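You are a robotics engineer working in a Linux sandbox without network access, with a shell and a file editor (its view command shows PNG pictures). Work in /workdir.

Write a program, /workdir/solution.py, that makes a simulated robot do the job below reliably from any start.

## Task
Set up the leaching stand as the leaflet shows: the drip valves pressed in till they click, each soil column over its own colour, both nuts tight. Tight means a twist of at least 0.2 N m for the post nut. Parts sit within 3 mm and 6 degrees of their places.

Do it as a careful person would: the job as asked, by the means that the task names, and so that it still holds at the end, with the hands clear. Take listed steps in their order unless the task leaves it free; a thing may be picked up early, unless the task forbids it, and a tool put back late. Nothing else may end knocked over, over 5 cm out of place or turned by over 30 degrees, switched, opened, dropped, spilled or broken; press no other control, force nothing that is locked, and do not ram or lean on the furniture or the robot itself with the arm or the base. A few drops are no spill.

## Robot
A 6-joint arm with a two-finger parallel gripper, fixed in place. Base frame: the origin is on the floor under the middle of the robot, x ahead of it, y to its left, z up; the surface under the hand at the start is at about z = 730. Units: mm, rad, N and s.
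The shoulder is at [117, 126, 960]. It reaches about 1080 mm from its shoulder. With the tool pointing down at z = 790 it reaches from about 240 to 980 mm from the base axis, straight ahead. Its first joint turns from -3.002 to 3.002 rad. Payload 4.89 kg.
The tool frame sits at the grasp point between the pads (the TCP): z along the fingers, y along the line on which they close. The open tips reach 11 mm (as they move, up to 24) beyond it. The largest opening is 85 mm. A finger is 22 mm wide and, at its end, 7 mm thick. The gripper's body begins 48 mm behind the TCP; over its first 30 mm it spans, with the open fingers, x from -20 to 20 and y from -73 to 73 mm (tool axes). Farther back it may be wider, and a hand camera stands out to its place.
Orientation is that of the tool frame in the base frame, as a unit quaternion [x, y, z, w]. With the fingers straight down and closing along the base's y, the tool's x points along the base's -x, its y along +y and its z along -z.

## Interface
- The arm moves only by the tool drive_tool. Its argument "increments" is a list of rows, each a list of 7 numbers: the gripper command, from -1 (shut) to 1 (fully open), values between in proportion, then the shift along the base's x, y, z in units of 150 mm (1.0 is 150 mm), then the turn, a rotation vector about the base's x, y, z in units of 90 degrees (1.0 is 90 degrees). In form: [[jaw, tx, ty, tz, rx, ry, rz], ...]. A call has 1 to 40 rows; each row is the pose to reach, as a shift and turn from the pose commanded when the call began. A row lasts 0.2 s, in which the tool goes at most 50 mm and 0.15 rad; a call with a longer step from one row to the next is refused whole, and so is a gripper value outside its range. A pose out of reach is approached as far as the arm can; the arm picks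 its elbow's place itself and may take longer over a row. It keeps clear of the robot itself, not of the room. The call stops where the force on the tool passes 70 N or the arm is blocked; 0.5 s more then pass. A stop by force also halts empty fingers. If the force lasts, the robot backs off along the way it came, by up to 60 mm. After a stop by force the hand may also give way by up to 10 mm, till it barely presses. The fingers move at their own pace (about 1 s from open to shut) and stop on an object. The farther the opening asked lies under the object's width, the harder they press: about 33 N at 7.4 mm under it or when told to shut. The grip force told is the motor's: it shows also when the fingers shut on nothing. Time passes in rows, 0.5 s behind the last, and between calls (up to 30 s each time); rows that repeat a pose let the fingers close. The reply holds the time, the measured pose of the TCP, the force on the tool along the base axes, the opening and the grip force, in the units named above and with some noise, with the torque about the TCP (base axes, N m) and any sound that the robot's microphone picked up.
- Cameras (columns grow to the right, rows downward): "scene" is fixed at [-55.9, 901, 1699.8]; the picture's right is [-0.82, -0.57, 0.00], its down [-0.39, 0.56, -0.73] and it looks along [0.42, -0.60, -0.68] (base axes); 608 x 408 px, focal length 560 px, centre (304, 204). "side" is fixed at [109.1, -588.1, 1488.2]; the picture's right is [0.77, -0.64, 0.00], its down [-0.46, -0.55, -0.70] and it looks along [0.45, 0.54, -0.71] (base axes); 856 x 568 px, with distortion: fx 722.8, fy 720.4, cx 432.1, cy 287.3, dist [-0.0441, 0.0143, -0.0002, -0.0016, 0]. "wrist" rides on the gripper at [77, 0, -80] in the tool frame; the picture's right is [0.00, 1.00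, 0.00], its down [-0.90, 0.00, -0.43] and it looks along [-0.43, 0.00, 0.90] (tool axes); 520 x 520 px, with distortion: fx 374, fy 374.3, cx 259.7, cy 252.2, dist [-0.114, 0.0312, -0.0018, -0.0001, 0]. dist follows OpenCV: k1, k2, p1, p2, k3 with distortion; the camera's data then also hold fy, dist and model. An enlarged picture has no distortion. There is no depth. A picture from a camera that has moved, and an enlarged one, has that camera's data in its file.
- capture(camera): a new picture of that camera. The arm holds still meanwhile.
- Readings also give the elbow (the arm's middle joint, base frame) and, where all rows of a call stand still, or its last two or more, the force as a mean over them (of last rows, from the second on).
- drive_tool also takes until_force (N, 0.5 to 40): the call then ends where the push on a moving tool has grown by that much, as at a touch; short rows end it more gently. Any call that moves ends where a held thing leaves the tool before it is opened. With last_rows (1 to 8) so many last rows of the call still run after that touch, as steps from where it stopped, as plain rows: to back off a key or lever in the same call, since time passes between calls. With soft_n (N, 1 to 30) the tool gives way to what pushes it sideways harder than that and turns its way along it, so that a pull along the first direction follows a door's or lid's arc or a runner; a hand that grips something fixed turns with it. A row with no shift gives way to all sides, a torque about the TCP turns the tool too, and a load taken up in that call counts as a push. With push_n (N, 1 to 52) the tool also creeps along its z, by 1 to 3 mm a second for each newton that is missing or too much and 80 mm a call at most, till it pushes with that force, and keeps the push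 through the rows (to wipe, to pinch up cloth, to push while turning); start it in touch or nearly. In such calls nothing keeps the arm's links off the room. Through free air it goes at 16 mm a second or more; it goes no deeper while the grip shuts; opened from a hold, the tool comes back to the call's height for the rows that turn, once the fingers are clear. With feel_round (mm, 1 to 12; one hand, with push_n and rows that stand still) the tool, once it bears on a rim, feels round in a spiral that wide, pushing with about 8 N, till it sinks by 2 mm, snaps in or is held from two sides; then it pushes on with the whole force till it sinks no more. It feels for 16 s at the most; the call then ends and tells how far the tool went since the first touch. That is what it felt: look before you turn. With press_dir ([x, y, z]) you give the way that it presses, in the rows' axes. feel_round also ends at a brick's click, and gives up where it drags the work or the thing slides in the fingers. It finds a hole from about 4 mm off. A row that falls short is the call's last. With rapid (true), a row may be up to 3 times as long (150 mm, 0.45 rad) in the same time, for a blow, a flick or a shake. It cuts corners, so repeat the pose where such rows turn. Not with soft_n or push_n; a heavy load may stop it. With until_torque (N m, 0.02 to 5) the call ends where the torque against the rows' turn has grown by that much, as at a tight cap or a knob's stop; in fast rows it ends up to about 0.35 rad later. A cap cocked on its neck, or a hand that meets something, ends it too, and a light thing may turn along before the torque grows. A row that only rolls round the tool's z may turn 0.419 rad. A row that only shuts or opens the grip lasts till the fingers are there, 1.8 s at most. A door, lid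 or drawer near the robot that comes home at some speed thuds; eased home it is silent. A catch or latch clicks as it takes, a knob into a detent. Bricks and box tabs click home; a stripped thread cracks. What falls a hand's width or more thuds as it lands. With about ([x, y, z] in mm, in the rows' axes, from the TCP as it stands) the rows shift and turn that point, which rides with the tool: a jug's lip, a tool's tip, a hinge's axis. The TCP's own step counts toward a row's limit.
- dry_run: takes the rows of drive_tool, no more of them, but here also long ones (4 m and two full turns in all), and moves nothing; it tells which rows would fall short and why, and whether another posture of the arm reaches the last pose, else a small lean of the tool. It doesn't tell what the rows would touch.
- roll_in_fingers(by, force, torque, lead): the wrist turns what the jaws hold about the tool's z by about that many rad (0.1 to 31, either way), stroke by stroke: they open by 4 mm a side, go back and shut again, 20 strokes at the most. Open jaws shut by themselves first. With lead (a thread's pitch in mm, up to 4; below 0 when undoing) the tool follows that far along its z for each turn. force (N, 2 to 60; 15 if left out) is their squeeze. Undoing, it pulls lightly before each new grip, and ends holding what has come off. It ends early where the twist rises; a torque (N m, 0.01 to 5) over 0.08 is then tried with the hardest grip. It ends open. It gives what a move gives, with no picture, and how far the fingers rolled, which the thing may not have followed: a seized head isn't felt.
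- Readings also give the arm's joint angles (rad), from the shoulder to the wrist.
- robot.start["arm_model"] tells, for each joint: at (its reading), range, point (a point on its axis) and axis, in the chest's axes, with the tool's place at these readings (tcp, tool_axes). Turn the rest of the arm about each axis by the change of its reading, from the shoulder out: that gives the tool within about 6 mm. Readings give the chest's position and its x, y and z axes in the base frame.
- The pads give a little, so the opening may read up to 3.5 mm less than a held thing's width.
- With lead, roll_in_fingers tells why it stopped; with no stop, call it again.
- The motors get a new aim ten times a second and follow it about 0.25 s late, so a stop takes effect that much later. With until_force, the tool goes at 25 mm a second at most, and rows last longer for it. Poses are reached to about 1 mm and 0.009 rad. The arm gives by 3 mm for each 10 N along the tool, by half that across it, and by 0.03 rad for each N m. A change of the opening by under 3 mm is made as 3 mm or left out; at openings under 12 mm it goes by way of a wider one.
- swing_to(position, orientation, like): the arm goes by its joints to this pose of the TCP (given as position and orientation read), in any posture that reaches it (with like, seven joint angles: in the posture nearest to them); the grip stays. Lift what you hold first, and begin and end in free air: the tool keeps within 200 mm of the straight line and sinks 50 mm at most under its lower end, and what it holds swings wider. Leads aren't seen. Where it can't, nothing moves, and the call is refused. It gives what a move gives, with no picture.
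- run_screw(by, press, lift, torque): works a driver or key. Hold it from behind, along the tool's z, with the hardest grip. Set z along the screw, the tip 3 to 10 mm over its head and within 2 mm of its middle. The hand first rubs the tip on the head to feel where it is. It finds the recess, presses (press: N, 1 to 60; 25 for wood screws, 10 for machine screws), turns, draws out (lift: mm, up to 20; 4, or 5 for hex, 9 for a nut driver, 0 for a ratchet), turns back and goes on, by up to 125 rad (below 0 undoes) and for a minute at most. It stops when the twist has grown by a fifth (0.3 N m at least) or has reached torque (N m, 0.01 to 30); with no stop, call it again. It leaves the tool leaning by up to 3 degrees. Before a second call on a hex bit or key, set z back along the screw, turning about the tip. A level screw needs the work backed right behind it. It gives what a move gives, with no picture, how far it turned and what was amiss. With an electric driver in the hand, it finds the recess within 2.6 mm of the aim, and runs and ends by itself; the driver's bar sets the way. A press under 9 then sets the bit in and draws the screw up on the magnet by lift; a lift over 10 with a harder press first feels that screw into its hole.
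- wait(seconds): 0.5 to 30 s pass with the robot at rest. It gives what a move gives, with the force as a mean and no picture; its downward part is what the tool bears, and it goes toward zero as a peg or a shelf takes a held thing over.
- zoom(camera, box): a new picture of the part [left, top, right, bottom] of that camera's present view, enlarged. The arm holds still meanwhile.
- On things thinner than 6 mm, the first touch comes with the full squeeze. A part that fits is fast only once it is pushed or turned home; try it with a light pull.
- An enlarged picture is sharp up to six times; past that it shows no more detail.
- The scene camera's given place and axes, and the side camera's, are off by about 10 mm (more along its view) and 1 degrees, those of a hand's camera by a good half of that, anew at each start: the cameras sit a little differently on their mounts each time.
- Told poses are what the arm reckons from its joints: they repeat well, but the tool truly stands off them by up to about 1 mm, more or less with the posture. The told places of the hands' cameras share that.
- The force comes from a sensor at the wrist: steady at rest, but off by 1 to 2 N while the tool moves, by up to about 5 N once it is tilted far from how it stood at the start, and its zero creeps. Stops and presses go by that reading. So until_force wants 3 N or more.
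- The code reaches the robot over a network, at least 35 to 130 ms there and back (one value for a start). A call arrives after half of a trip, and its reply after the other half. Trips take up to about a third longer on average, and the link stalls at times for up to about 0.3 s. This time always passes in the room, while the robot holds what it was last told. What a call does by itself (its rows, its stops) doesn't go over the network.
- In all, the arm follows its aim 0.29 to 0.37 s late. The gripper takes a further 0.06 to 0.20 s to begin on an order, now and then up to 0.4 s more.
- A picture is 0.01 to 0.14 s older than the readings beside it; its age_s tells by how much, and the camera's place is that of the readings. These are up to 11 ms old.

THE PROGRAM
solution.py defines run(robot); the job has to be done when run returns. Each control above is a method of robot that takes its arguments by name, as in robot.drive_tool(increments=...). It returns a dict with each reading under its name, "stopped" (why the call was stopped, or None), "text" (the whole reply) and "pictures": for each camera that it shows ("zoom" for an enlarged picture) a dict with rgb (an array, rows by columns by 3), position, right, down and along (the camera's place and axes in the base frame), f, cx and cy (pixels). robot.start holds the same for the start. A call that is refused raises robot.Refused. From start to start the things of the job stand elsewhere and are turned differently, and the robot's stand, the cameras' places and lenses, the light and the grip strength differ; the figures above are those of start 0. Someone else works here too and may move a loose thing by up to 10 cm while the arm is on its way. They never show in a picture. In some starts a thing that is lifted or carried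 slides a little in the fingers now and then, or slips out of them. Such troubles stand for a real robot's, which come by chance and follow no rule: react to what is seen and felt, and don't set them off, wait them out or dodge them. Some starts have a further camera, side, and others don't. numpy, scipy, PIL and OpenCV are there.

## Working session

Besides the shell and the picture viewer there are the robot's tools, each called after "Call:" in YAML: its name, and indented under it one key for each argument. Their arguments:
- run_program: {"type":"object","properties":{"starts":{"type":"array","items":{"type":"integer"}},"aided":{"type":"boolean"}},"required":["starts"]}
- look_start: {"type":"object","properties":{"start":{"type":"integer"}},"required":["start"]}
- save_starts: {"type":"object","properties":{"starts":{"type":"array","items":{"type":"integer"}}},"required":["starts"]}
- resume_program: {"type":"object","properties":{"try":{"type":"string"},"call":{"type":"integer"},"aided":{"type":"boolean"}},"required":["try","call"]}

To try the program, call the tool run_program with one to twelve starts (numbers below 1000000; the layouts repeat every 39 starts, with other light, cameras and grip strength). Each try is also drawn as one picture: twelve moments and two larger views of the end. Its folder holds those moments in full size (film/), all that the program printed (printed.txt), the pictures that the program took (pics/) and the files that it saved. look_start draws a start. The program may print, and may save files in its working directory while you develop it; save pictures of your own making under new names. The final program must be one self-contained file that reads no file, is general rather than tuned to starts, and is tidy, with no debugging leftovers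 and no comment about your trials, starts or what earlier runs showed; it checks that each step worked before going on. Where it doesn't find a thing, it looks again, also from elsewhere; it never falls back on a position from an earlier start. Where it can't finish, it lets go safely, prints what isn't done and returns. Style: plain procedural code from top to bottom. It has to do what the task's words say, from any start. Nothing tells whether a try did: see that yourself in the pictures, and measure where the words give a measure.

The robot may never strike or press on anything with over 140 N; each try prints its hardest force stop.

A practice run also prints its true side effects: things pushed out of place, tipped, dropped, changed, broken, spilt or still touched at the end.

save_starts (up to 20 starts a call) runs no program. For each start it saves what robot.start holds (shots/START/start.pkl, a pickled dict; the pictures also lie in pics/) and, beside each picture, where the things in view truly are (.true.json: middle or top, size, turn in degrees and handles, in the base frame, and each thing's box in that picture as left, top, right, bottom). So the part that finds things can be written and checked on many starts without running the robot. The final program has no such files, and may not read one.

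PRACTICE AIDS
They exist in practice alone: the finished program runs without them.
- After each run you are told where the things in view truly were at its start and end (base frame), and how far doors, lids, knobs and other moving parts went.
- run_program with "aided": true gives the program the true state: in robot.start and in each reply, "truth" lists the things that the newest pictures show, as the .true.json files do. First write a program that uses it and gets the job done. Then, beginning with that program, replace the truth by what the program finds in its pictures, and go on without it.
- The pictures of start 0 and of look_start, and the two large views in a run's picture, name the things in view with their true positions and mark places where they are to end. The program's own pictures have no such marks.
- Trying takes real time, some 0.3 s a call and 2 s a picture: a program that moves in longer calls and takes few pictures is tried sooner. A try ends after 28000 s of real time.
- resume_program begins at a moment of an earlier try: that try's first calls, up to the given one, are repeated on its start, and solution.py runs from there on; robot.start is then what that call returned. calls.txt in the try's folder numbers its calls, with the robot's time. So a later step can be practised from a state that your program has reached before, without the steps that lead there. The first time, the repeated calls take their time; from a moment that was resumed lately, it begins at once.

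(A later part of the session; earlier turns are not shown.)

```bash
cd /workdir && cat src/i_job.py
```

```text
# ---------------------------------------------------------------- handling parts

def empty_places(rig, kind):
    return [x for x in STEPS[kind] if (kind, x) not in rig["filled"]]


def seats_for(rig, part):
    """The poses in which the part may be let go on the stand."""
    kind = part["kind"]
    return [seat_of(rig["stand"], kind, x, SEATS[kind][2]) for x in empty_places(rig, kind)
            if kind != "column" or COLOURS[STATIONS.index(x)] == part.get("colour")]


def holding(rig):
    return rig["held"] is not None and abs(rig["width"] - rig["held"]["width"] + 1) < 3.5


def withdraw(rig):
    """Lifts the empty hand straight up, clear of all things, and opens it."""
    rig["held"] = None
    air = air_under(rig["p"][None], rig["R"][None], loaded_hand(rig), skyline(rig), ROOMY)[0]
    move(rig, rig["p"] + max(10 - air, 1) * Z, step=15)
    rig["opening"] = 85


def let_go(rig, opening):
    set_grip(rig, opening)
    withdraw(rig)


def between_pads(rig, part):
    """The part in the tool's axes, as the shutting pads centre and square it."""
    axes = rig["R"].T @ part["R"]
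    if abs(axes[1, 2]) > 0.9:
        along, across = np.sign(axes[1, 2]) * Y, X
    else:
        along, across = unit(axes[:, 2] * (1, 0, 1)), Y if axes[1, 1] > 0 else -Y
    centre = to_local(rig, middle(part)) * (1, 0, 1)
    return dict(part, p=centre - along * height_of(part["kind"]) / 2,
                R=np.column_stack([np.cross(across, along), across, along]))


def still_there(rig, part):
    """Whether a look from where the hand is bears out the part's pose, as far as the part isn't hidden."""
    view, others = look(rig, middle(part), 60 if is_round(part) else 150), neighbours(around(rig), part, 70)
    if in_sight(part, view, others) < 0.4:
        return True
    seen = fit(part, [view], others, (3, 1.5), (3, 3, 0.05, 0.002, 0.002, 0.1))
    return seen["support"] > 0.22 and length(middle(seen) - middle(part)) < 3


def pick(rig, part, grasp):
    """Takes up a part and tells whether the hand holds it; if not, looks what has become of it."""
    p, R = grasp["p"], grasp["R"]
    rig["opening"] = grasp["opening"]
    if travel(rig, p, R):
        top = to_world(part, skin(part["kind"]))[:, 2].max()
        above = np.r_[p[:2], min(max(top + 38, p[2] + 15), rig["p"][2])]
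        if settle(rig, above, R) and still_there(rig, part) and lower(rig, p, 6) < 3:
            rig["held"] = dict(between_pads(rig, part), width=grasp["width"], taken_at=(part["p"], part["R"]), failed=[])
            set_grip(rig, 0)
            if holding(rig):
                forget(rig, part)
                move(rig, rig["p"] + 25 * Z, step=6)
                return True
    part["failed"] = [*part.get("failed", ()), (p, R)]
    let_go(rig, grasp["opening"])
    search_near(rig, part["p"])
    return False


def fit_load(rig, view):
    """The held part as one picture shows it. That can't tell the distance of a small part, which is therefore taken
    to have slid along the fingers, if at all."""
    part, things = carried(rig), around(rig)
    fits = [fit(moved(part, z * rig["R"][:, 2], turn * rig["R"][:, 1], rig["p"]), [view], things, (4, 2.5, 1.5, 1),
                (3, 2, 4, 0.003, 0.001 + abs(turn), 0.003), rig["R"])
            for z, turn in product((0, -4, 4, 8, 12), (0, -0.04, 0.04, -0.14, 0.14))]
    seen = max(fits, key=lambda thing: thing["support"] - 0.004 * length(thing["p"] - part["p"])
               - 0.6 * length(thing["R"][:, 2] - part["R"][:, 2]))
    if seen["support"] < 0.25 or in_sight(part, view, things) < 0.5 * in_sight(part, view, []):
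        return part
    sight = unit(middle(part) - view["eye"])
    across, shift = np.cross(rig["R"][:, 1], sight), middle(seen) - middle(part)
    slide = (shift @ across - np.clip(shift @ across, -0.8, 0.8)) / (rig["R"][:, 2] @ across) * rig["R"][:, 2]
    return dict(seen, p=seen["p"] + is_round(part) * ((slide - shift) @ sight) * sight)


def look_at_load(rig):
    """Measures how the held part sits in the fingers. Gives the view, trued up sideways by that part."""
    part = carried(rig)
    view = look(rig, (middle(part) + part["p"]) / 2, 65 if is_round(part) else 150)
    part = fit_load(rig, view)
    view["eye"] = view["eye"] - to_local(rig, middle(part))[1] * rig["R"][:, 1]
    rig["held"] = between_pads(rig, part)
    return dict(view, veils=view["veils"] + [carried(rig)])


def suited(rig, release, shift=0):
    """The release, with the tool pose that it takes as the held part now sits."""
    goal = dict(release["goal"], p=release["goal"]["p"] + shift)
    R = spin(np.cross(release["R"] @ rig["held"]["R"][:, 2], goal["R"][:, 2])) @ release["R"]
    return dict(release, goal=goal, p=goal["p"] - R @ rig["held"]["p"], R=R)


def bring(rig, goals):
    """Carries the held part to above the best of the goals, and gives the release."""
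    maps = relief(around(rig))
    for _ in range(3):
        release = best_release(to_local(rig["held"], 0 * Z), rig["held"]["R"].T, rig["held"]["width"], goals, maps)
        if release["cost"] == np.inf or not travel(rig, release["p"], release["R"]) or not holding(rig):
            return None
        move(rig, rig["p"], rest=1)
        look_at_load(rig)
        if length(suited(rig, release)["p"] - release["p"]) < 4:
            break
    return suited(rig, release)


def put_down(rig):
    """Sets the held part down on free ground, or else where it was taken from."""
    kind = rig["held"]["kind"]
    goals = resting_places(kind, seats_for(rig, rig["held"]), mats_of(rig), relief(around(rig)))
    release = bring(rig, goals + [dict(thing_at(kind, *rig["held"]["taken_at"]), cost=30)])
    if release:
        settle(rig, release["p"] + 15 * Z, release["R"])
    if holding(rig):
        lower(rig, np.r_[rig["p"][:2], release["p"][2] - 8 if release else TABLE], 4)
        rig["loose"].append(carried(rig))
    let_go(rig, rig["held"]["width"] + 12)


def seat_shift(rig, view):
    """How far one view shows the stand, with all on it, to be off its reckoned place; None if it isn't there."""
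    things, axes = [rig["stand"], *seated(rig)], axes_along(carried(rig)["p"] - view["eye"])[:, :2]
    scans = [entry for thing in things for entry in scan(thing, [view], neighbours(things, thing, 300), 3)]
    shift = axes @ solve_step(scans, [edges["direction"] @ axes for _, edges in scans], 3, np.ones(2), np.zeros(2))
    agreed = sum(match(edges, edges["direction"] @ shift, 0.4)[1] @ edges["weight"] for _, edges in scans)
    shown = sum(edges["weight"].sum() for _, edges in scans)
    return np.zeros(3) if shown < 60 else shift if agreed > 0.36 * shown else None


def insert(rig, release):
    """Aims the held part at its seat by one picture of both and lowers it, feeling for the hole where it meets
    the rim. Tells whether it is felt and seen to be in."""
    kind = rig["held"]["kind"]
    hover = (SEATS[kind][1] - SEATS[kind][2] + 7) * Z
    if not settle(rig, release["p"] + hover, release["R"]):
        return False
    view = look_at_load(rig)
    shift = seat_shift(rig, view) if kind in GRIPS else 0
    if shift is None:
        return False
    release = suited(rig, release, shift)
    p, beyond = release["p"], 3 if kind in GRIPS else 5.5
    if not settle(rig, p + hover, release["R"]):
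        return False
    short = lower(rig, p - beyond * Z, 5) - beyond
    if short > 2.5 and holding(rig):
        move(rig, rig["p"], rest=2, push_n=8, feel_round=4, press_dir=[0, 0, -1])
        short = lower(rig, np.r_[rig["p"][:2], p[2] - beyond], 6) - beyond
    if not -4.3 < short < 2.5 or not holding(rig):
        return False
    look_at_load(rig)
    return length(carried(rig)["p"] - release["goal"]["p"]) < 8 and tilt_of(carried(rig)["R"]) < 14 * DEG


def push(rig, part, stroke):
    rig["opening"] = stroke["opening"]
    p, R = stroke["p"], stroke["R"]
    if travel(rig, p, R) and settle(rig, p + 40 * Z, R) and lower(rig, p, 5) < 4:
        move(rig, rig["p"] + stroke["shift"] + 4 * unit(stroke["shift"]), step=1.5, until_force=3.5)
        move(rig, rig["p"] - 3 * unit(stroke["shift"]))
    withdraw(rig)
    part["failed"] = [*part.get("failed", ()), (p, R)]
    search_near(rig, part["p"])


def shift_aside(rig, part):
    """Moves a part to free ground, where it lies handier; tells whether there was a way to try it."""
    maps = relief(around(rig, part))
    plan = plan_move(part, resting_places(part["kind"], seats_for(rig, part), mats_of(rig), maps), maps)
    if plan["cost"] < np.inf and pick(rig, part, plan["grasp"]):
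        put_down(rig)
    return plan["cost"] < np.inf


def make_room(rig, part):
    """For a part that can't go straight to its seat: moves it, pushes it out, or moves away what hinders either."""
    if shift_aside(rig, part):
        return
    fixed = [rig["stand"], *rig["fixtures"], *seated(rig)]
    ideal = next(grasps(part, relief(fixed)), None) or plan_push(part, fixed)
    stroke = plan_push(part, around(rig, part))
    if ideal["cost"] < np.inf and ("shift" not in ideal or stroke["cost"] > ideal["cost"] + 2.5):
        needed = np.vstack([to_world(ideal, hand_points(ideal["opening"], 10)[:, :3]),
                            to_world(part, skin(part["kind"])) + ideal.get("shift", 0)])
        for other in sorted(neighbours(rig["loose"], part, 110), key=lambda other: distance_to(other, needed).min())[:3]:
            other = confirm(rig, other, close_views(rig, other, 80)) if is_round(other) else None
            if other and shift_aside(rig, other):
                return
    if stroke["cost"] < np.inf:
        push(rig, part, stroke)


def hand_over(rig, kind, x, height):
    """Takes the hand to above a seat; gives the best upright tool pose at the given height over it."""
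    release = best_release(height * Z, DOWN, grip_width(kind), [seat_of(rig["stand"], kind, x)], relief(around(rig)))
    arrived = release["cost"] < np.inf and travel(rig, release["p"], release["R"])
    return release["p"] if arrived and settle(rig, release["p"] + 22 * Z, release["R"]) else None


def press_valve(rig, x):
    """Presses a valve down with the shut fingertips till it clicks; tells whether it is home."""
    rig["opening"] = 0
    p = hand_over(rig, "valve", x, height_of("valve") + tip_reach(0))
    if p is None:
        return False
    unloaded = rig["force"][2]
    clicked = "heard" in move(rig, p - 2 * Z, step=2, until_force=6)["text"]
    for _ in range(25):
        if rig["force"][2] - unloaded > (12 if clicked else 54) or not -2.5 < rig["p"][2] - p[2] < 13:
            break
        clicked |= "heard" in move(rig, rig["p"] - 1.5 * Z, rest=2)["text"]
    return abs(rig["p"][2] - p[2]) < (2.5 if clicked else 1.5)


def tighten_nut(rig, x, restart):
    """Runs a nut down its post till the twist is reached, and tells whether it was. One that bound on its way is
    first backed off."""
    rig["opening"] = grip_width("nut") + 14
    p = hand_over(rig, "nut", x, tip_reach(grip_width("nut")) + 4)
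    if p is None or lower(rig, p + 4.5 * Z, 6) > 3:
        return False
    if restart:
        note(rig, rig["robot"].roll_in_fingers(by=-9, force=30))
    for _ in range(5):
        reply = note(rig, rig["robot"].roll_in_fingers(by=31, force=15, torque=0.35, lead=1))
        if reply["stopped"] or rig["p"][2] < p[2] - 3:
            break
    return "torque" in (reply["stopped"] or "")


def finish_seat(rig, kind, x):
    """Presses or tightens a part that was left on its seat, and looks whether it sits there. If so, it is booked as
    fitted; if not, it counts as loose again."""
    fast = False
    for _ in range(3):
        fast = press_valve(rig, x) if kind == "valve" else tighten_nut(rig, x, fast) if kind == "nut" else True
        withdraw(rig)
        part = look_at_seat(rig, kind, x)
        if not part or length((part["p"] - seat_of(rig["stand"], kind, x)["p"])[:2]) > 2.5:
            relocate_stand(rig)
            part = look_at_seat(rig, kind, x)
        if not part:
            return search_near(rig, seat_of(rig["stand"], kind, x)["p"])
        off = middle(part) - middle(seat_of(rig["stand"], kind, x))
        if length(off[:2]) > 3 or tilt_of(part["R"]) > 6 * DEG or off[2] > 2 and kind not in ("valve", "nut"):
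            return rig["loose"].append(part)
        if fast and off[2] < 2:
            return rig["filled"].append((kind, x))
    raise RuntimeError(f"a {kind} won't go home")


# ---------------------------------------------------------------- the job

def plan_for(rig, part):
    return plan_move(part, seats_for(rig, part), relief(around(rig, part)))


def deliver(rig):
    """Puts the held part into one of the empty places. Failing that it is set down, or searched for if it fell."""
    for attempt in range(4):
        release = bring(rig, seats_for(rig, rig["held"])) if holding(rig) else None
        if not release:
            break
        if insert(rig, release):
            let_go(rig, release["opening"])
            finish_seat(rig, release["goal"]["kind"], release["goal"]["station"])
            return
        if holding(rig) and attempt % 2 == 0:
            relocate_stand(rig)
    if holding(rig):
        put_down(rig)
    else:
        withdraw(rig)
        search_near(rig, rig["p"])


def fit_one(rig, kind):
    """One attempt to bring a part of the kind to one of the empty places."""
    parts = [part for part in rig["loose"] if part["kind"] == kind]
    if not parts:
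        taken = [x for x in empty_places(rig, kind) if look_at_seat(rig, kind, x)]
        return finish_seat(rig, kind, taken[0]) if taken else survey(rig)
    guess = min(parts, key=lambda part: plan_for(rig, part)["cost"])
    part = confirm(rig, guess, close_views(rig, guess, 80 if is_round(guess) else 160))
    if not part:
        return search_near(rig, guess["p"])
    plan = plan_for(rig, part)
    if plan["cost"] == np.inf:
        make_room(rig, part)
    elif pick(rig, part, plan["grasp"]):
        deliver(rig)


def assemble(rig):
    measure_stand(rig)
    survey(rig)
    if len(rig["fixtures"]) < 3:
        survey(rig)
    if len(rig["fixtures"]) < 3:
        raise RuntimeError("the leaflet or a mat wasn't found")
    for kind, places in STEPS.items():
        rig["due"] = [(kind, x) for x in places]
        for _ in range(10 + 5 * len(places)):
            if empty_places(rig, kind) and rig["surveys"] < 8:
                fit_one(rig, kind)
        if empty_places(rig, kind):
            raise RuntimeError(f"a {kind} couldn't be found or fitted")


def run(robot):
    rig = {"robot": robot, "opening": 85, "error": np.zeros(6), "white": np.array([5.1, 0, 0]), "stand": None,
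           "fixtures": [], "loose": [], "due": [], "filled": [], "held": None, "surveys": 0}
    note(rig, robot.start)
    try:
        assemble(rig)
        print("The stand is set up.")
    except (RuntimeError, robot.Refused) as trouble:
        undone = [kind for kind in STEPS for _ in empty_places(rig, kind)]
        print(f"Stopped: {trouble}. Not fitted: {', '.join(undone)}.")
        if holding(rig):
            put_down(rig)
    withdraw(rig)
    travel(rig, np.array([400.0, 0.0, 1080.0]), DOWN)
```

```bash
cd /workdir && cat src/a_shapes.py src/b_kit.py src/c_fit.py
```

```text
"""Sets up the soil leaching stand: vials, valve bar, drip valves, guide bar, nuts, columns, cups.

Everything is found with the wrist camera, by fitting the outlines of known shapes to picture edges.
A thing is a dict with its kind, its place p and its axes R; lengths are in mm, angles in rad.
"""
from functools import lru_cache
from itertools import product

import cv2
import numpy as np
from numpy.lib.stride_tricks import sliding_window_view
from scipy.spatial.transform import Rotation

# ---------------------------------------------------------------- geometry

X, Y, Z = np.eye(3)
DOWN = np.diag([-1.0, 1.0, -1.0])
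DEG = np.pi / 180


def spin(vector):
    return cv2.Rodrigues(np.asarray(vector, float))[0]


def spin_of(R):
    return Rotation.from_matrix(R).as_rotvec()


def length(v):
    return np.sqrt(np.einsum("...k,...k", v, v))


def unit(v):
    return v / np.maximum(length(v), 1e-9)[..., None]


def axes_along(axis):
    """Axes whose z is the given direction and whose y is level."""
    axis = unit(np.asarray(axis, float))
    side = unit(np.cross(Z, axis)) if abs(axis[2]) < 0.99999 else Y
    return np.column_stack([np.cross(side, axis), side, axis])


def tilt_of(R):
    return np.arccos(np.clip(R[2, 2], -1, 1))


def thing_at(kind, p, R=np.eye(3)):
    return {"kind": kind, "shape": SHAPES[kind], "p": np.array(p, float), "R": np.array(R, float)}


def moved(thing, shift, turn, pivot):
    """A copy of the thing, turned about the pivot and shifted."""
    return dict(thing, p=pivot + shift + spin(turn) @ (thing["p"] - pivot), R=spin(turn) @ thing["R"])


def to_world(thing, points):
    return np.asarray(points, float) @ thing["R"].T + thing["p"]


def to_local(thing, points):
    return (np.asarray(points, float) - thing["p"]) @ thing["R"]


# ---------------------------------------------------------------- shapes

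def rectangle(x0, x1, y0, y1, z, corner=0.0):
    return [(x0 + corner, y, z, x1 - corner, y, z) for y in (y0, y1)] + \
           [(x, y0 + corner, z, x, y1 - corner, z) for x in (x0, x1)]


def circle(x, y, r, z, step):
    angle = np.linspace(0, 2 * np.pi, max(12, int(2 * np.pi * r / step)), endpoint=False)
    out = np.column_stack([np.cos(angle), np.sin(angle), 0 * angle])
    return out * r + (x, y, z), np.cross(Z, out)


def make_shape(rods=(), boxes=(), bores=(), rings=(), sunk=(), lines=(), tints=(), step=2.5):
    """Upright rods (x, y, r, z0, z1) and boxes (x0, x1, y0, y1, z0, z1) less their bores, with their visible edges:
    rings (x, y, r, z), rings sunk under a chamfer and lines (from, to), and coloured spots (x, y, z, tint)."""
    edges = [(np.zeros((0, 3)), np.zeros((0, 3)))] + [circle(*ring, min(step, 2.5)) for ring in sunk]
    sunk_count = sum(len(points) for points, _ in edges)
    edges += [circle(*ring, min(step, 2.5)) for ring in rings]
    for a, b in np.reshape(lines, (-1, 2, 3)):
        count = max(2, int(length(b - a) / step))
        edges.append((a + np.outer((np.arange(count) + 0.5) / count, b - a), np.tile(unit(b - a), (count, 1))))
    flanks = [(x, y, z, r, side) for x, y, r, z0, z1 in rods for side in (-1, 1)
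              for z in np.linspace(z0 + 1.6, z1 - 1.6, max(2, int((z1 - z0) / min(step, 2.5))))]
    return {"rods": np.reshape(rods, (-1, 5)).astype(float), "boxes": np.reshape(boxes, (-1, 3, 2)).astype(float),
            "points": np.vstack([e[0] for e in edges]), "tangents": np.vstack([e[1] for e in edges]),
            "bores": np.reshape(bores, (-1, 5)), "flanks": np.reshape(flanks, (-1, 5)), "sunk": sunk_count,
            "spots": np.reshape([t[:3] for t in tints], (-1, 3)).astype(float), "tints": [t[3] for t in tints]}


def turned_shape(steps, rings, tints=()):
    """A round part, standing on its origin, from steps (r, z0, z1), rings (r, z) and tinted rings (r, z, tint)."""
    return make_shape(rods=[(0, 0, *s) for s in steps], rings=[(0, 0, *r) for r in rings], step=2.0,
                      tints=[(*spot, tint) for r, z, tint in tints for spot in circle(0, 0, r, z, 20)[0][::2]])


TABLE = 730.0
MAT = 8.0
COLOURS = ("red", "yellow", "green", "blue")
STATIONS = (-82.5, -27.5, 27.5, 82.5)
POSTS = (-130.0, 130.0)
DECK, VALVE_SHOULDER, GUIDE_SHOULDER, POST_TOP = 22.0, 72.0, 135.0, 155.0
LEAFLET_LEAN = spin(30 * DEG * Y)
LEAFLET_PATCHES = (-48.5, -83.5, -118.5, -153.5)
MAT_TINTS = [(x, y, MAT, "slate") for x in range(-140, 141, 20) for y in (-110, -70, -30)]

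SHAPES = {
    "stand": make_shape(
        boxes=[(-145, 145, -40, 40, 0, DECK)],
        rods=[(x, 0, *step) for x in POSTS for step in
              ((8, DECK, VALVE_SHOULDER), (5.5, VALVE_SHOULDER, GUIDE_SHOULDER), (2.9, GUIDE_SHOULDER, POST_TOP))],
        bores=[(x, 0, 15.3, 9, 60) for x in STATIONS],
        rings=[(x, 0, 16.8, DECK) for x in STATIONS],
        sunk=[(x, 0, 15.3, DECK - 1.5) for x in STATIONS],
        lines=rectangle(-145, 145, -40, 40, DECK, 5)
        + [line for x in STATIONS for line in rectangle(x - 18, x + 18, -40, -24, DECK, 1)[1:]],
        tints=[(x + dx, -32, DECK, colour) for x, colour in zip(STATIONS, COLOURS) for dx in range(-14, 15, 4)]),
    "holder mat": make_shape(
        boxes=[(-149, 149, -120, 120, 0, MAT)],
        rods=[(x, y, r, MAT, top) for y in STATIONS for x, r, top in ((-44, 9.5, 26), (111, 17.6, 38))],
        bores=[(x, y, r, MAT, 70) for y in STATIONS for x, r in ((-44, 4.3), (111, 12.5))],
        rings=[(x, y, r, top) for y in STATIONS
               for x, r, top in ((-44, 9.5, 26), (-44, 4.3, 26), (111, 17.6, 38), (111, 12.5, 38))],
        lines=rectangle(-149, 149, -120, 120, MAT, 5), tints=MAT_TINTS, step=5),
    "rail mat": make_shape(
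        boxes=[(-149, 149, -120, 120, 0, MAT)] + [(x - 4, x + 4, -11, 111, MAT, 15) for x in (-56, 56)],
        lines=rectangle(-149, 149, -120, 120, MAT, 5)
        + [line for x in (-56, 56) for line in rectangle(x - 4, x + 4, -11, 111, 15)], tints=MAT_TINTS, step=5),
    "leaflet": make_shape(
        boxes=[(0, 60, -210, 210, 0, 297)],
        lines=[(0, -200, z, 0, 200, z) for z in (0, 8.5, 100, 181.5)] + [(0, y, 9, 0, y, 260) for y in (-209, 0, 209)]
        + [(0, -9, z, 0, -192, z) for z in (23, 76)],
        tints=[(0, y + dy, 29, colour) for y, colour in zip(LEAFLET_PATCHES, COLOURS) for dy in range(-8, 9, 2)],
        step=5),
    "valve bar": make_shape(
        boxes=[(-145, 145, -18, 18, 0, 12)],
        sunk=[(x, 0, 4.1, 10.9) for x in STATIONS] + [(x, 0, 5.8, 10.8) for x in POSTS],
        lines=rectangle(-100, 100, -16.1, -12.8, 12) + rectangle(-100, 100, 12.8, 16.1, 12)
        + [(k * 103, y, 12, k * 139, y, 12) for k in (-1, 1) for y in (-18, 18)]
        + [(x, -12, 12, x, 12, 12) for x in (-145, 145)]),
    "guide bar": make_shape(
        boxes=[(-145, 145, -20, 20, 0, 10)],
        sunk=[(x, 0, 12.3, 8.8) for x in STATIONS] + [(x, 0, 3.3, 8.8) for x in POSTS],
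        lines=rectangle(-145, 145, -20, 20, 10, 5)),
    "vial": make_shape(rods=[(0, 0, 15, 0, 55)], sunk=[(0, 0, 15.1, 51)], step=2.0,
                       rings=[(0, 0, 14.9, 1.2), (0, 0, 15.2, 44), (0, 0, 13, 55), (0, 0, 15, 55)]),
    "valve": turned_shape([(4, 0, 16), (10, 16, 32), (8.5, 32, 42)],
                          [(3, 0.1), (9.9, 16.1), (9.9, 31.9), (8.4, 41.9), (5.2, 42)],
                          [(8.5, 20, "orange"), (6, 27, "orange")]),
    "nut": turned_shape([(8.5, 0, 5.5), (13.5, 5.5, 15)], [(13.5, 5.5), (13.1, 15), (3.9, 15), (8.5, 0), (3.9, 0)],
                        [(7, 10, "dark"), (11, 10, "dark")]),
    "column": turned_shape([(3, 0, 8), (12, 8, 83)], [(3, 0), (12, 8), (12, 43), (12, 83), (10, 83)],
                           [(8, z, "sleeve") for z in (50, 63, 78)]),
    "cup": turned_shape([(9.5, 0, 10), (18, 10, 40)], [(8, 0), (18, 10), (18, 40), (16, 40)]),
}
KIT = {"column": 4, "valve": 4, "cup": 4, "nut": 2, "vial": 4, "valve bar": 1, "guide bar": 1}


def is_round(thing):
    return not len(thing["shape"]["boxes"])


def height_of(kind):
    shape = SHAPES[kind]
    return max([*shape["rods"][:, 4], *shape["boxes"][:, 2, 1]])


def middle(thing):
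    return thing["p"] + (thing["R"][:, 2] * height_of(thing["kind"]) / 2 if thing["kind"] in KIT else 0)


def turned_over(part):
    return dict(part, p=2 * middle(part) - part["p"], R=part["R"] @ DOWN)


def signed_distance(gaps):
    return length(np.maximum(gaps, 0)) + np.minimum(gaps.max(-1), 0)


def rod_distance(local, x, y, r, z0, z1):
    radial = np.hypot(local[..., 0] - x, local[..., 1] - y) - r
    return signed_distance(np.stack([radial, np.abs(local[..., 2] - (z0 + z1) / 2) - (z1 - z0) / 2], -1))


def distance_to(thing, points):
    """How far points are from the thing's surface; below zero inside it."""
    shape, local = thing["shape"], to_local(thing, points)
    nearest = np.min([signed_distance(np.abs(local - box.mean(1)) - np.ptp(box, axis=1) / 2) for box in shape["boxes"]]
                     + [rod_distance(local, *rod) for rod in shape["rods"]], axis=0)
    return np.max([nearest] + [-rod_distance(local, *bore) for bore in shape["bores"]], axis=0)


def lattice(box, step):
    return np.array(list(product(*[np.linspace(a, b, int(np.ceil((b - a) / step)) + 1) for a, b in box])))


@lru_cache(None)
def skin(kind):
    """Points all over a part, in its own axes."""
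    shape = SHAPES[kind]
    return np.vstack([lattice(box, 12) for box in shape["boxes"]]
                     + [circle(x, y, r, z, 6)[0] for x, y, r, z0, z1 in shape["rods"]
                        for z, in lattice([(z0, z1)], 10)])


def lowest(thing):
    return to_world(thing, skin(thing["kind"]))[:, 2].min()


# ---------------------------------------------------------------- outlines and their fit to pictures

def crossings(shape, starts, rays, grow):
    """How far along rays, given in the shape's axes, they enter and leave each piece; one that misses leaves first."""
    start, ray = starts[:, None, :], rays[:, None, :] + 1e-7
    rods, boxes = shape["rods"], shape["boxes"]
    off = start[..., :2] - rods[:, :2]
    a = (ray[..., :2] ** 2).sum(-1)
    b = (off * ray[..., :2]).sum(-1)
    root = np.sqrt(np.maximum(b * b - a * ((off ** 2).sum(-1) - (rods[:, 2] + grow) ** 2), 0))
    bottom = (rods[:, 3] - grow - start[..., 2]) / ray[..., 2]
    top = (rods[:, 4] + grow - start[..., 2]) / ray[..., 2]
    enter = np.maximum((-b - root) / a, np.minimum(bottom, top))
    leave = np.minimum((-b + root) / a, np.maximum(bottom, top))
    if not len(boxes):
        return enter, leave
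    low, high = (boxes[..., 0] - grow - start) / ray, (boxes[..., 1] + grow - start) / ray
    return np.hstack([enter, np.minimum(low, high).max(-1)]), np.hstack([leave, np.maximum(low, high).min(-1)])


def blocked(shape, points, eye, grow):
    """Which points, given in the shape's axes, the shape hides from the eye."""
    enter, leave = crossings(shape, points, eye - points, grow)
    return (np.maximum(enter, 0) < np.minimum(leave, 1)).any(1)


def outline(thing, eye, others=()):
    """Points and tangents of the edges of a thing that can be seen from the eye."""
    shape, near = thing["shape"], to_local(thing, eye)
    flanks = shape["flanks"]
    towards = near[:2] - flanks[:, :2]
    angle = np.arctan2(towards[:, 1], towards[:, 0])
    angle += flanks[:, 4] * np.arccos(np.minimum(1, flanks[:, 3] / np.maximum(length(towards), 1e-6)))
    sides = flanks[:, :3] + flanks[:, 3:4] * np.column_stack([np.cos(angle), np.sin(angle), 0 * angle])
    points = np.vstack([shape["points"], sides])
    tangents = np.vstack([shape["tangents"], np.tile(Z, (len(sides), 1))])
    seen = ~blocked(shape, points + np.outer(np.arange(len(points)) < shape["sunk"], 4 * Z), near, -0.12)
    points, tangents = to_world(thing, points[seen]), tangents[seen] @ thing["R"].T
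    for other in others:
        seen = ~blocked(other["shape"], to_local(other, points), to_local(other, eye), other.get("veil", 0.6))
        points, tangents = points[seen], tangents[seen]
    return points, tangents


def project(view, points):
    """Pixels and depths of points."""
    local = (points - view["eye"]) @ view["axes"]
    depth = np.maximum(local[..., 2], 1.0)
    return local[..., :2] * (view["f"] / depth)[..., None] + view["centre"], depth


def in_picture(view, pixels, border=3):
    height, width = view["rgb"].shape[:2]
    return ((pixels >= border) & (pixels <= (width - 1 - border, height - 1 - border))).all(-1)


def aim_of(view, z):
    """The point at height z that the middle of the picture shows."""
    ray = view["axes"] @ np.r_[np.array(view["rgb"].shape[1::-1]) / 2 - view["centre"], view["f"]]
    return view["eye"] + ray * (z - view["eye"][2]) / ray[2]


def sample(image, pixels):
    pixels = np.asarray(pixels, np.float32)
    flat = pixels.reshape(len(pixels), -1, 2)
    values = cv2.remap(image, flat, None, cv2.INTER_LINEAR, borderMode=cv2.BORDER_REPLICATE)
    return values.reshape(pixels.shape[:-1] + image.shape[2:])


def mount_camera(view, error):
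    """Sets the view's true place from the told one and the mount's error (shift and turn, camera axes)."""
    view["eye"] = view["told_eye"] + view["told_axes"] @ error[:3]
    view["axes"] = view["told_axes"] @ spin(error[3:])


def make_view(picture, error):
    """A picture with its camera; its tones are log brightness, red against green and yellow against blue."""
    u, _, vt = np.linalg.svd(np.column_stack([picture["right"], picture["down"], picture["along"]]))
    view = {"rgb": picture["rgb"], "f": picture["f"], "centre": np.array([picture["cx"], picture["cy"]]),
            "told_eye": np.array(picture["position"], float), "told_axes": u @ vt, "veils": []}
    mount_camera(view, error)
    logs = np.log(cv2.GaussianBlur(view["rgb"].astype(np.float32), (0, 0), 0.8) + 14)
    view["tones"] = logs @ np.array([[0.33, 0.8, 0.5], [0.34, -0.8, 0.5], [0.33, 0, -1.0]], np.float32)
    steps = length(view["tones"][::4, 2:] - view["tones"][::4, :-2]) / 2
    view["grain"] = max(0.002, float(np.median(steps)))
    return view


def edges_near(view, points, tangents, reach):
    """Scans the picture across an outline, so many mm to either side. Gives the scanned points, the direction
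    in space that is across the outline, and the offsets (mm) and strengths (0 to 1) of the edges met."""
    pixels, depth = project(view, points)
    along = project(view, points + tangents)[0] - pixels
    scale = view["f"] / depth
    weight = np.minimum(length(along) / scale, 1)
    keep = in_picture(view, pixels) & (weight > 0.1)
    if "unexplained" in view and keep.any():
        keep &= sample(view["unexplained"], pixels) > 0
    if keep.sum() < 4:
        return None
    points, pixels, along, scale, weight = points[keep], pixels[keep], unit(along[keep]), scale[keep], weight[keep]
    normal = along[:, ::-1] * (1, -1)
    stride = max(1.0, reach * np.median(scale) / 16)
    half = int(reach * np.median(scale) / stride) + 3
    line = pixels[:, None] + (np.arange(-half, half + 1) * stride)[:, None] * normal[:, None]
    spread = max(1.2, 0.4 * np.median(scale))
    lanes = [sample(view["tones"], line + k * spread * along[:, None]) for k in (-1, 0, 1)]
    profile = sum(lanes) / 3
    across = length(profile[:, 2:] - profile[:, :-2]) / 2
    lengthwise = length(lanes[2] - lanes[0])[:, 2:-2] / (2 * spread) * stride
    before, here, after = across[:, :-2], across[:, 1:-1], across[:, 2:]
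    clean = np.maximum(here - 1.5 * np.maximum(lengthwise - view["grain"], 0) - 0.8 * view["grain"], 0)
    strength = ((here > before) & (here >= after)) * clean / (clean + 2 * view["grain"])
    fine = np.clip(0.5 * (before - after) / np.minimum(before - 2 * here + after, -1e-9), -0.5, 0.5)
    offsets = (np.arange(2 - half, half - 1) + fine) * (stride / scale)[:, None]
    slope = (pixels - view["centre"]) / view["f"]
    direction = np.column_stack([normal, -(normal * slope).sum(1)]) @ view["axes"].T
    return {"points": points, "direction": direction, "offsets": offsets, "strength": strength,
            "weight": weight, "pixel": 1 / scale}


def scan(thing, views, others, reach):
    """The edges near the thing's outline, for each view that shows it."""
    found = []
    for view in views:
        edges = edges_near(view, *outline(thing, view["eye"], list(others) + view["veils"]), reach)
        if edges is not None:
            found.append((view, edges))
    return found


def match(edges, moved, tolerance):
    """For each outline point, once moved across by so much: its best edge's offset, and how well that agrees."""
    width = np.hypot(tolerance, 0.7 * edges["pixel"])[:, None]
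    merit = edges["strength"] * np.exp(-0.5 * ((edges["offsets"] - moved[:, None]) / width) ** 2)
    rows, best = np.arange(len(merit)), merit.argmax(1)
    return edges["offsets"][rows, best], merit[rows, best]


def solve_step(scans, slopes, reach, stiffness, strayed):
    """The change of the unknowns that best lays the outlines on edges; slopes tell how each moves the points."""
    change = np.zeros(len(stiffness))
    for tolerance in reach * np.array([0.6, 0.45, 0.33, 0.25, 0.18]):
        normal, pull = np.diag(stiffness), -stiffness * strayed
        for (_, edges), slope in zip(scans, slopes):
            offset, merit = match(edges, slope @ change, tolerance)
            weight = merit * edges["weight"] / (0.3 + edges["pixel"] ** 2 + tolerance ** 2)
            normal = normal + slope.T @ (slope * weight[:, None])
            pull = pull + slope.T @ (weight * offset)
        change = np.linalg.solve(normal, pull)
    return change


def rigid_slopes(edges, pivot, axes):
    direction = edges["direction"]
    return np.hstack([direction @ axes, np.cross(edges["points"] - pivot, direction) @ axes])


def in_sight(thing, view, others):
    """The share of the thing's outline in a picture that isn't hidden."""
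    shown = [in_picture(view, project(view, outline(thing, view["eye"], veils)[0])[0]).sum()
             for veils in (list(others) + view["veils"], ())]
    return shown[0] / max(shown[1], 1)


def support(thing, views, others=()):
    """How much of the thing's outline lies on edges, from 0 to 1. What is hidden counts a little against it."""
    got = 0.0
    total = 4 + 0.2 * sum(in_picture(view, project(view, outline(thing, view["eye"])[0])[0]).sum() for view in views)
    for _, edges in scan(thing, views, others, 1.0):
        got += match(edges, 0 * edges["weight"], 0.4)[1] @ edges["weight"]
        total += 0.8 * edges["weight"].sum()
    return got / total


def fit(thing, views, others=(), reaches=(5, 3, 1.5), play=(20, 20, 20, 0.5, 0.5, 0.5), axes=np.eye(3), pivot=None):
    """A copy of the thing, moved onto the edges in the views. Play is how far it may well be off:
    shifts along, then turns about, the given axes."""
    pivot = middle(thing) if pivot is None else pivot
    strayed = np.zeros(6)
    for reach in reaches:
        scans = scan(thing, views, others, reach)
        slopes = [rigid_slopes(edges, pivot, axes) for _, edges in scans]
        change = solve_step(scans, slopes, reach, 1 / np.square(play), strayed)
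        strayed += change
        thing = moved(thing, axes @ change[:3], axes @ change[3:], pivot)
        pivot = pivot + axes @ change[:3]
    return dict(thing, support=support(thing, views, others))


def calibrate(stand, error, views):
    """Fits the stand and the error of the camera's mount together, from first guesses of both."""
    stand, error = dict(stand), error.copy()
    play = np.array([30, 30, 0.01, 1e-4, 1e-4, 0.3, 6, 6, 6, 0.012, 0.012, 0.012])
    for reach in (18, 14, 10, 7, 4, 2.5, 1.5, 1.2):
        scans = scan(stand, views, (), reach)
        slopes = [np.hstack([rigid_slopes(edges, stand["p"], np.eye(3)),
                             -rigid_slopes(edges, view["eye"], view["axes"])]) for view, edges in scans]
        change = solve_step(scans, slopes, reach, 1 / play ** 2, np.r_[np.zeros(6), error])
        stand["p"], stand["R"] = stand["p"] + change[:3], spin(change[5] * Z) @ stand["R"]
        error += change[6:]
        for view in views:
            mount_camera(view, error)
    stand["support"] = support(stand, views)
    return stand, error
```

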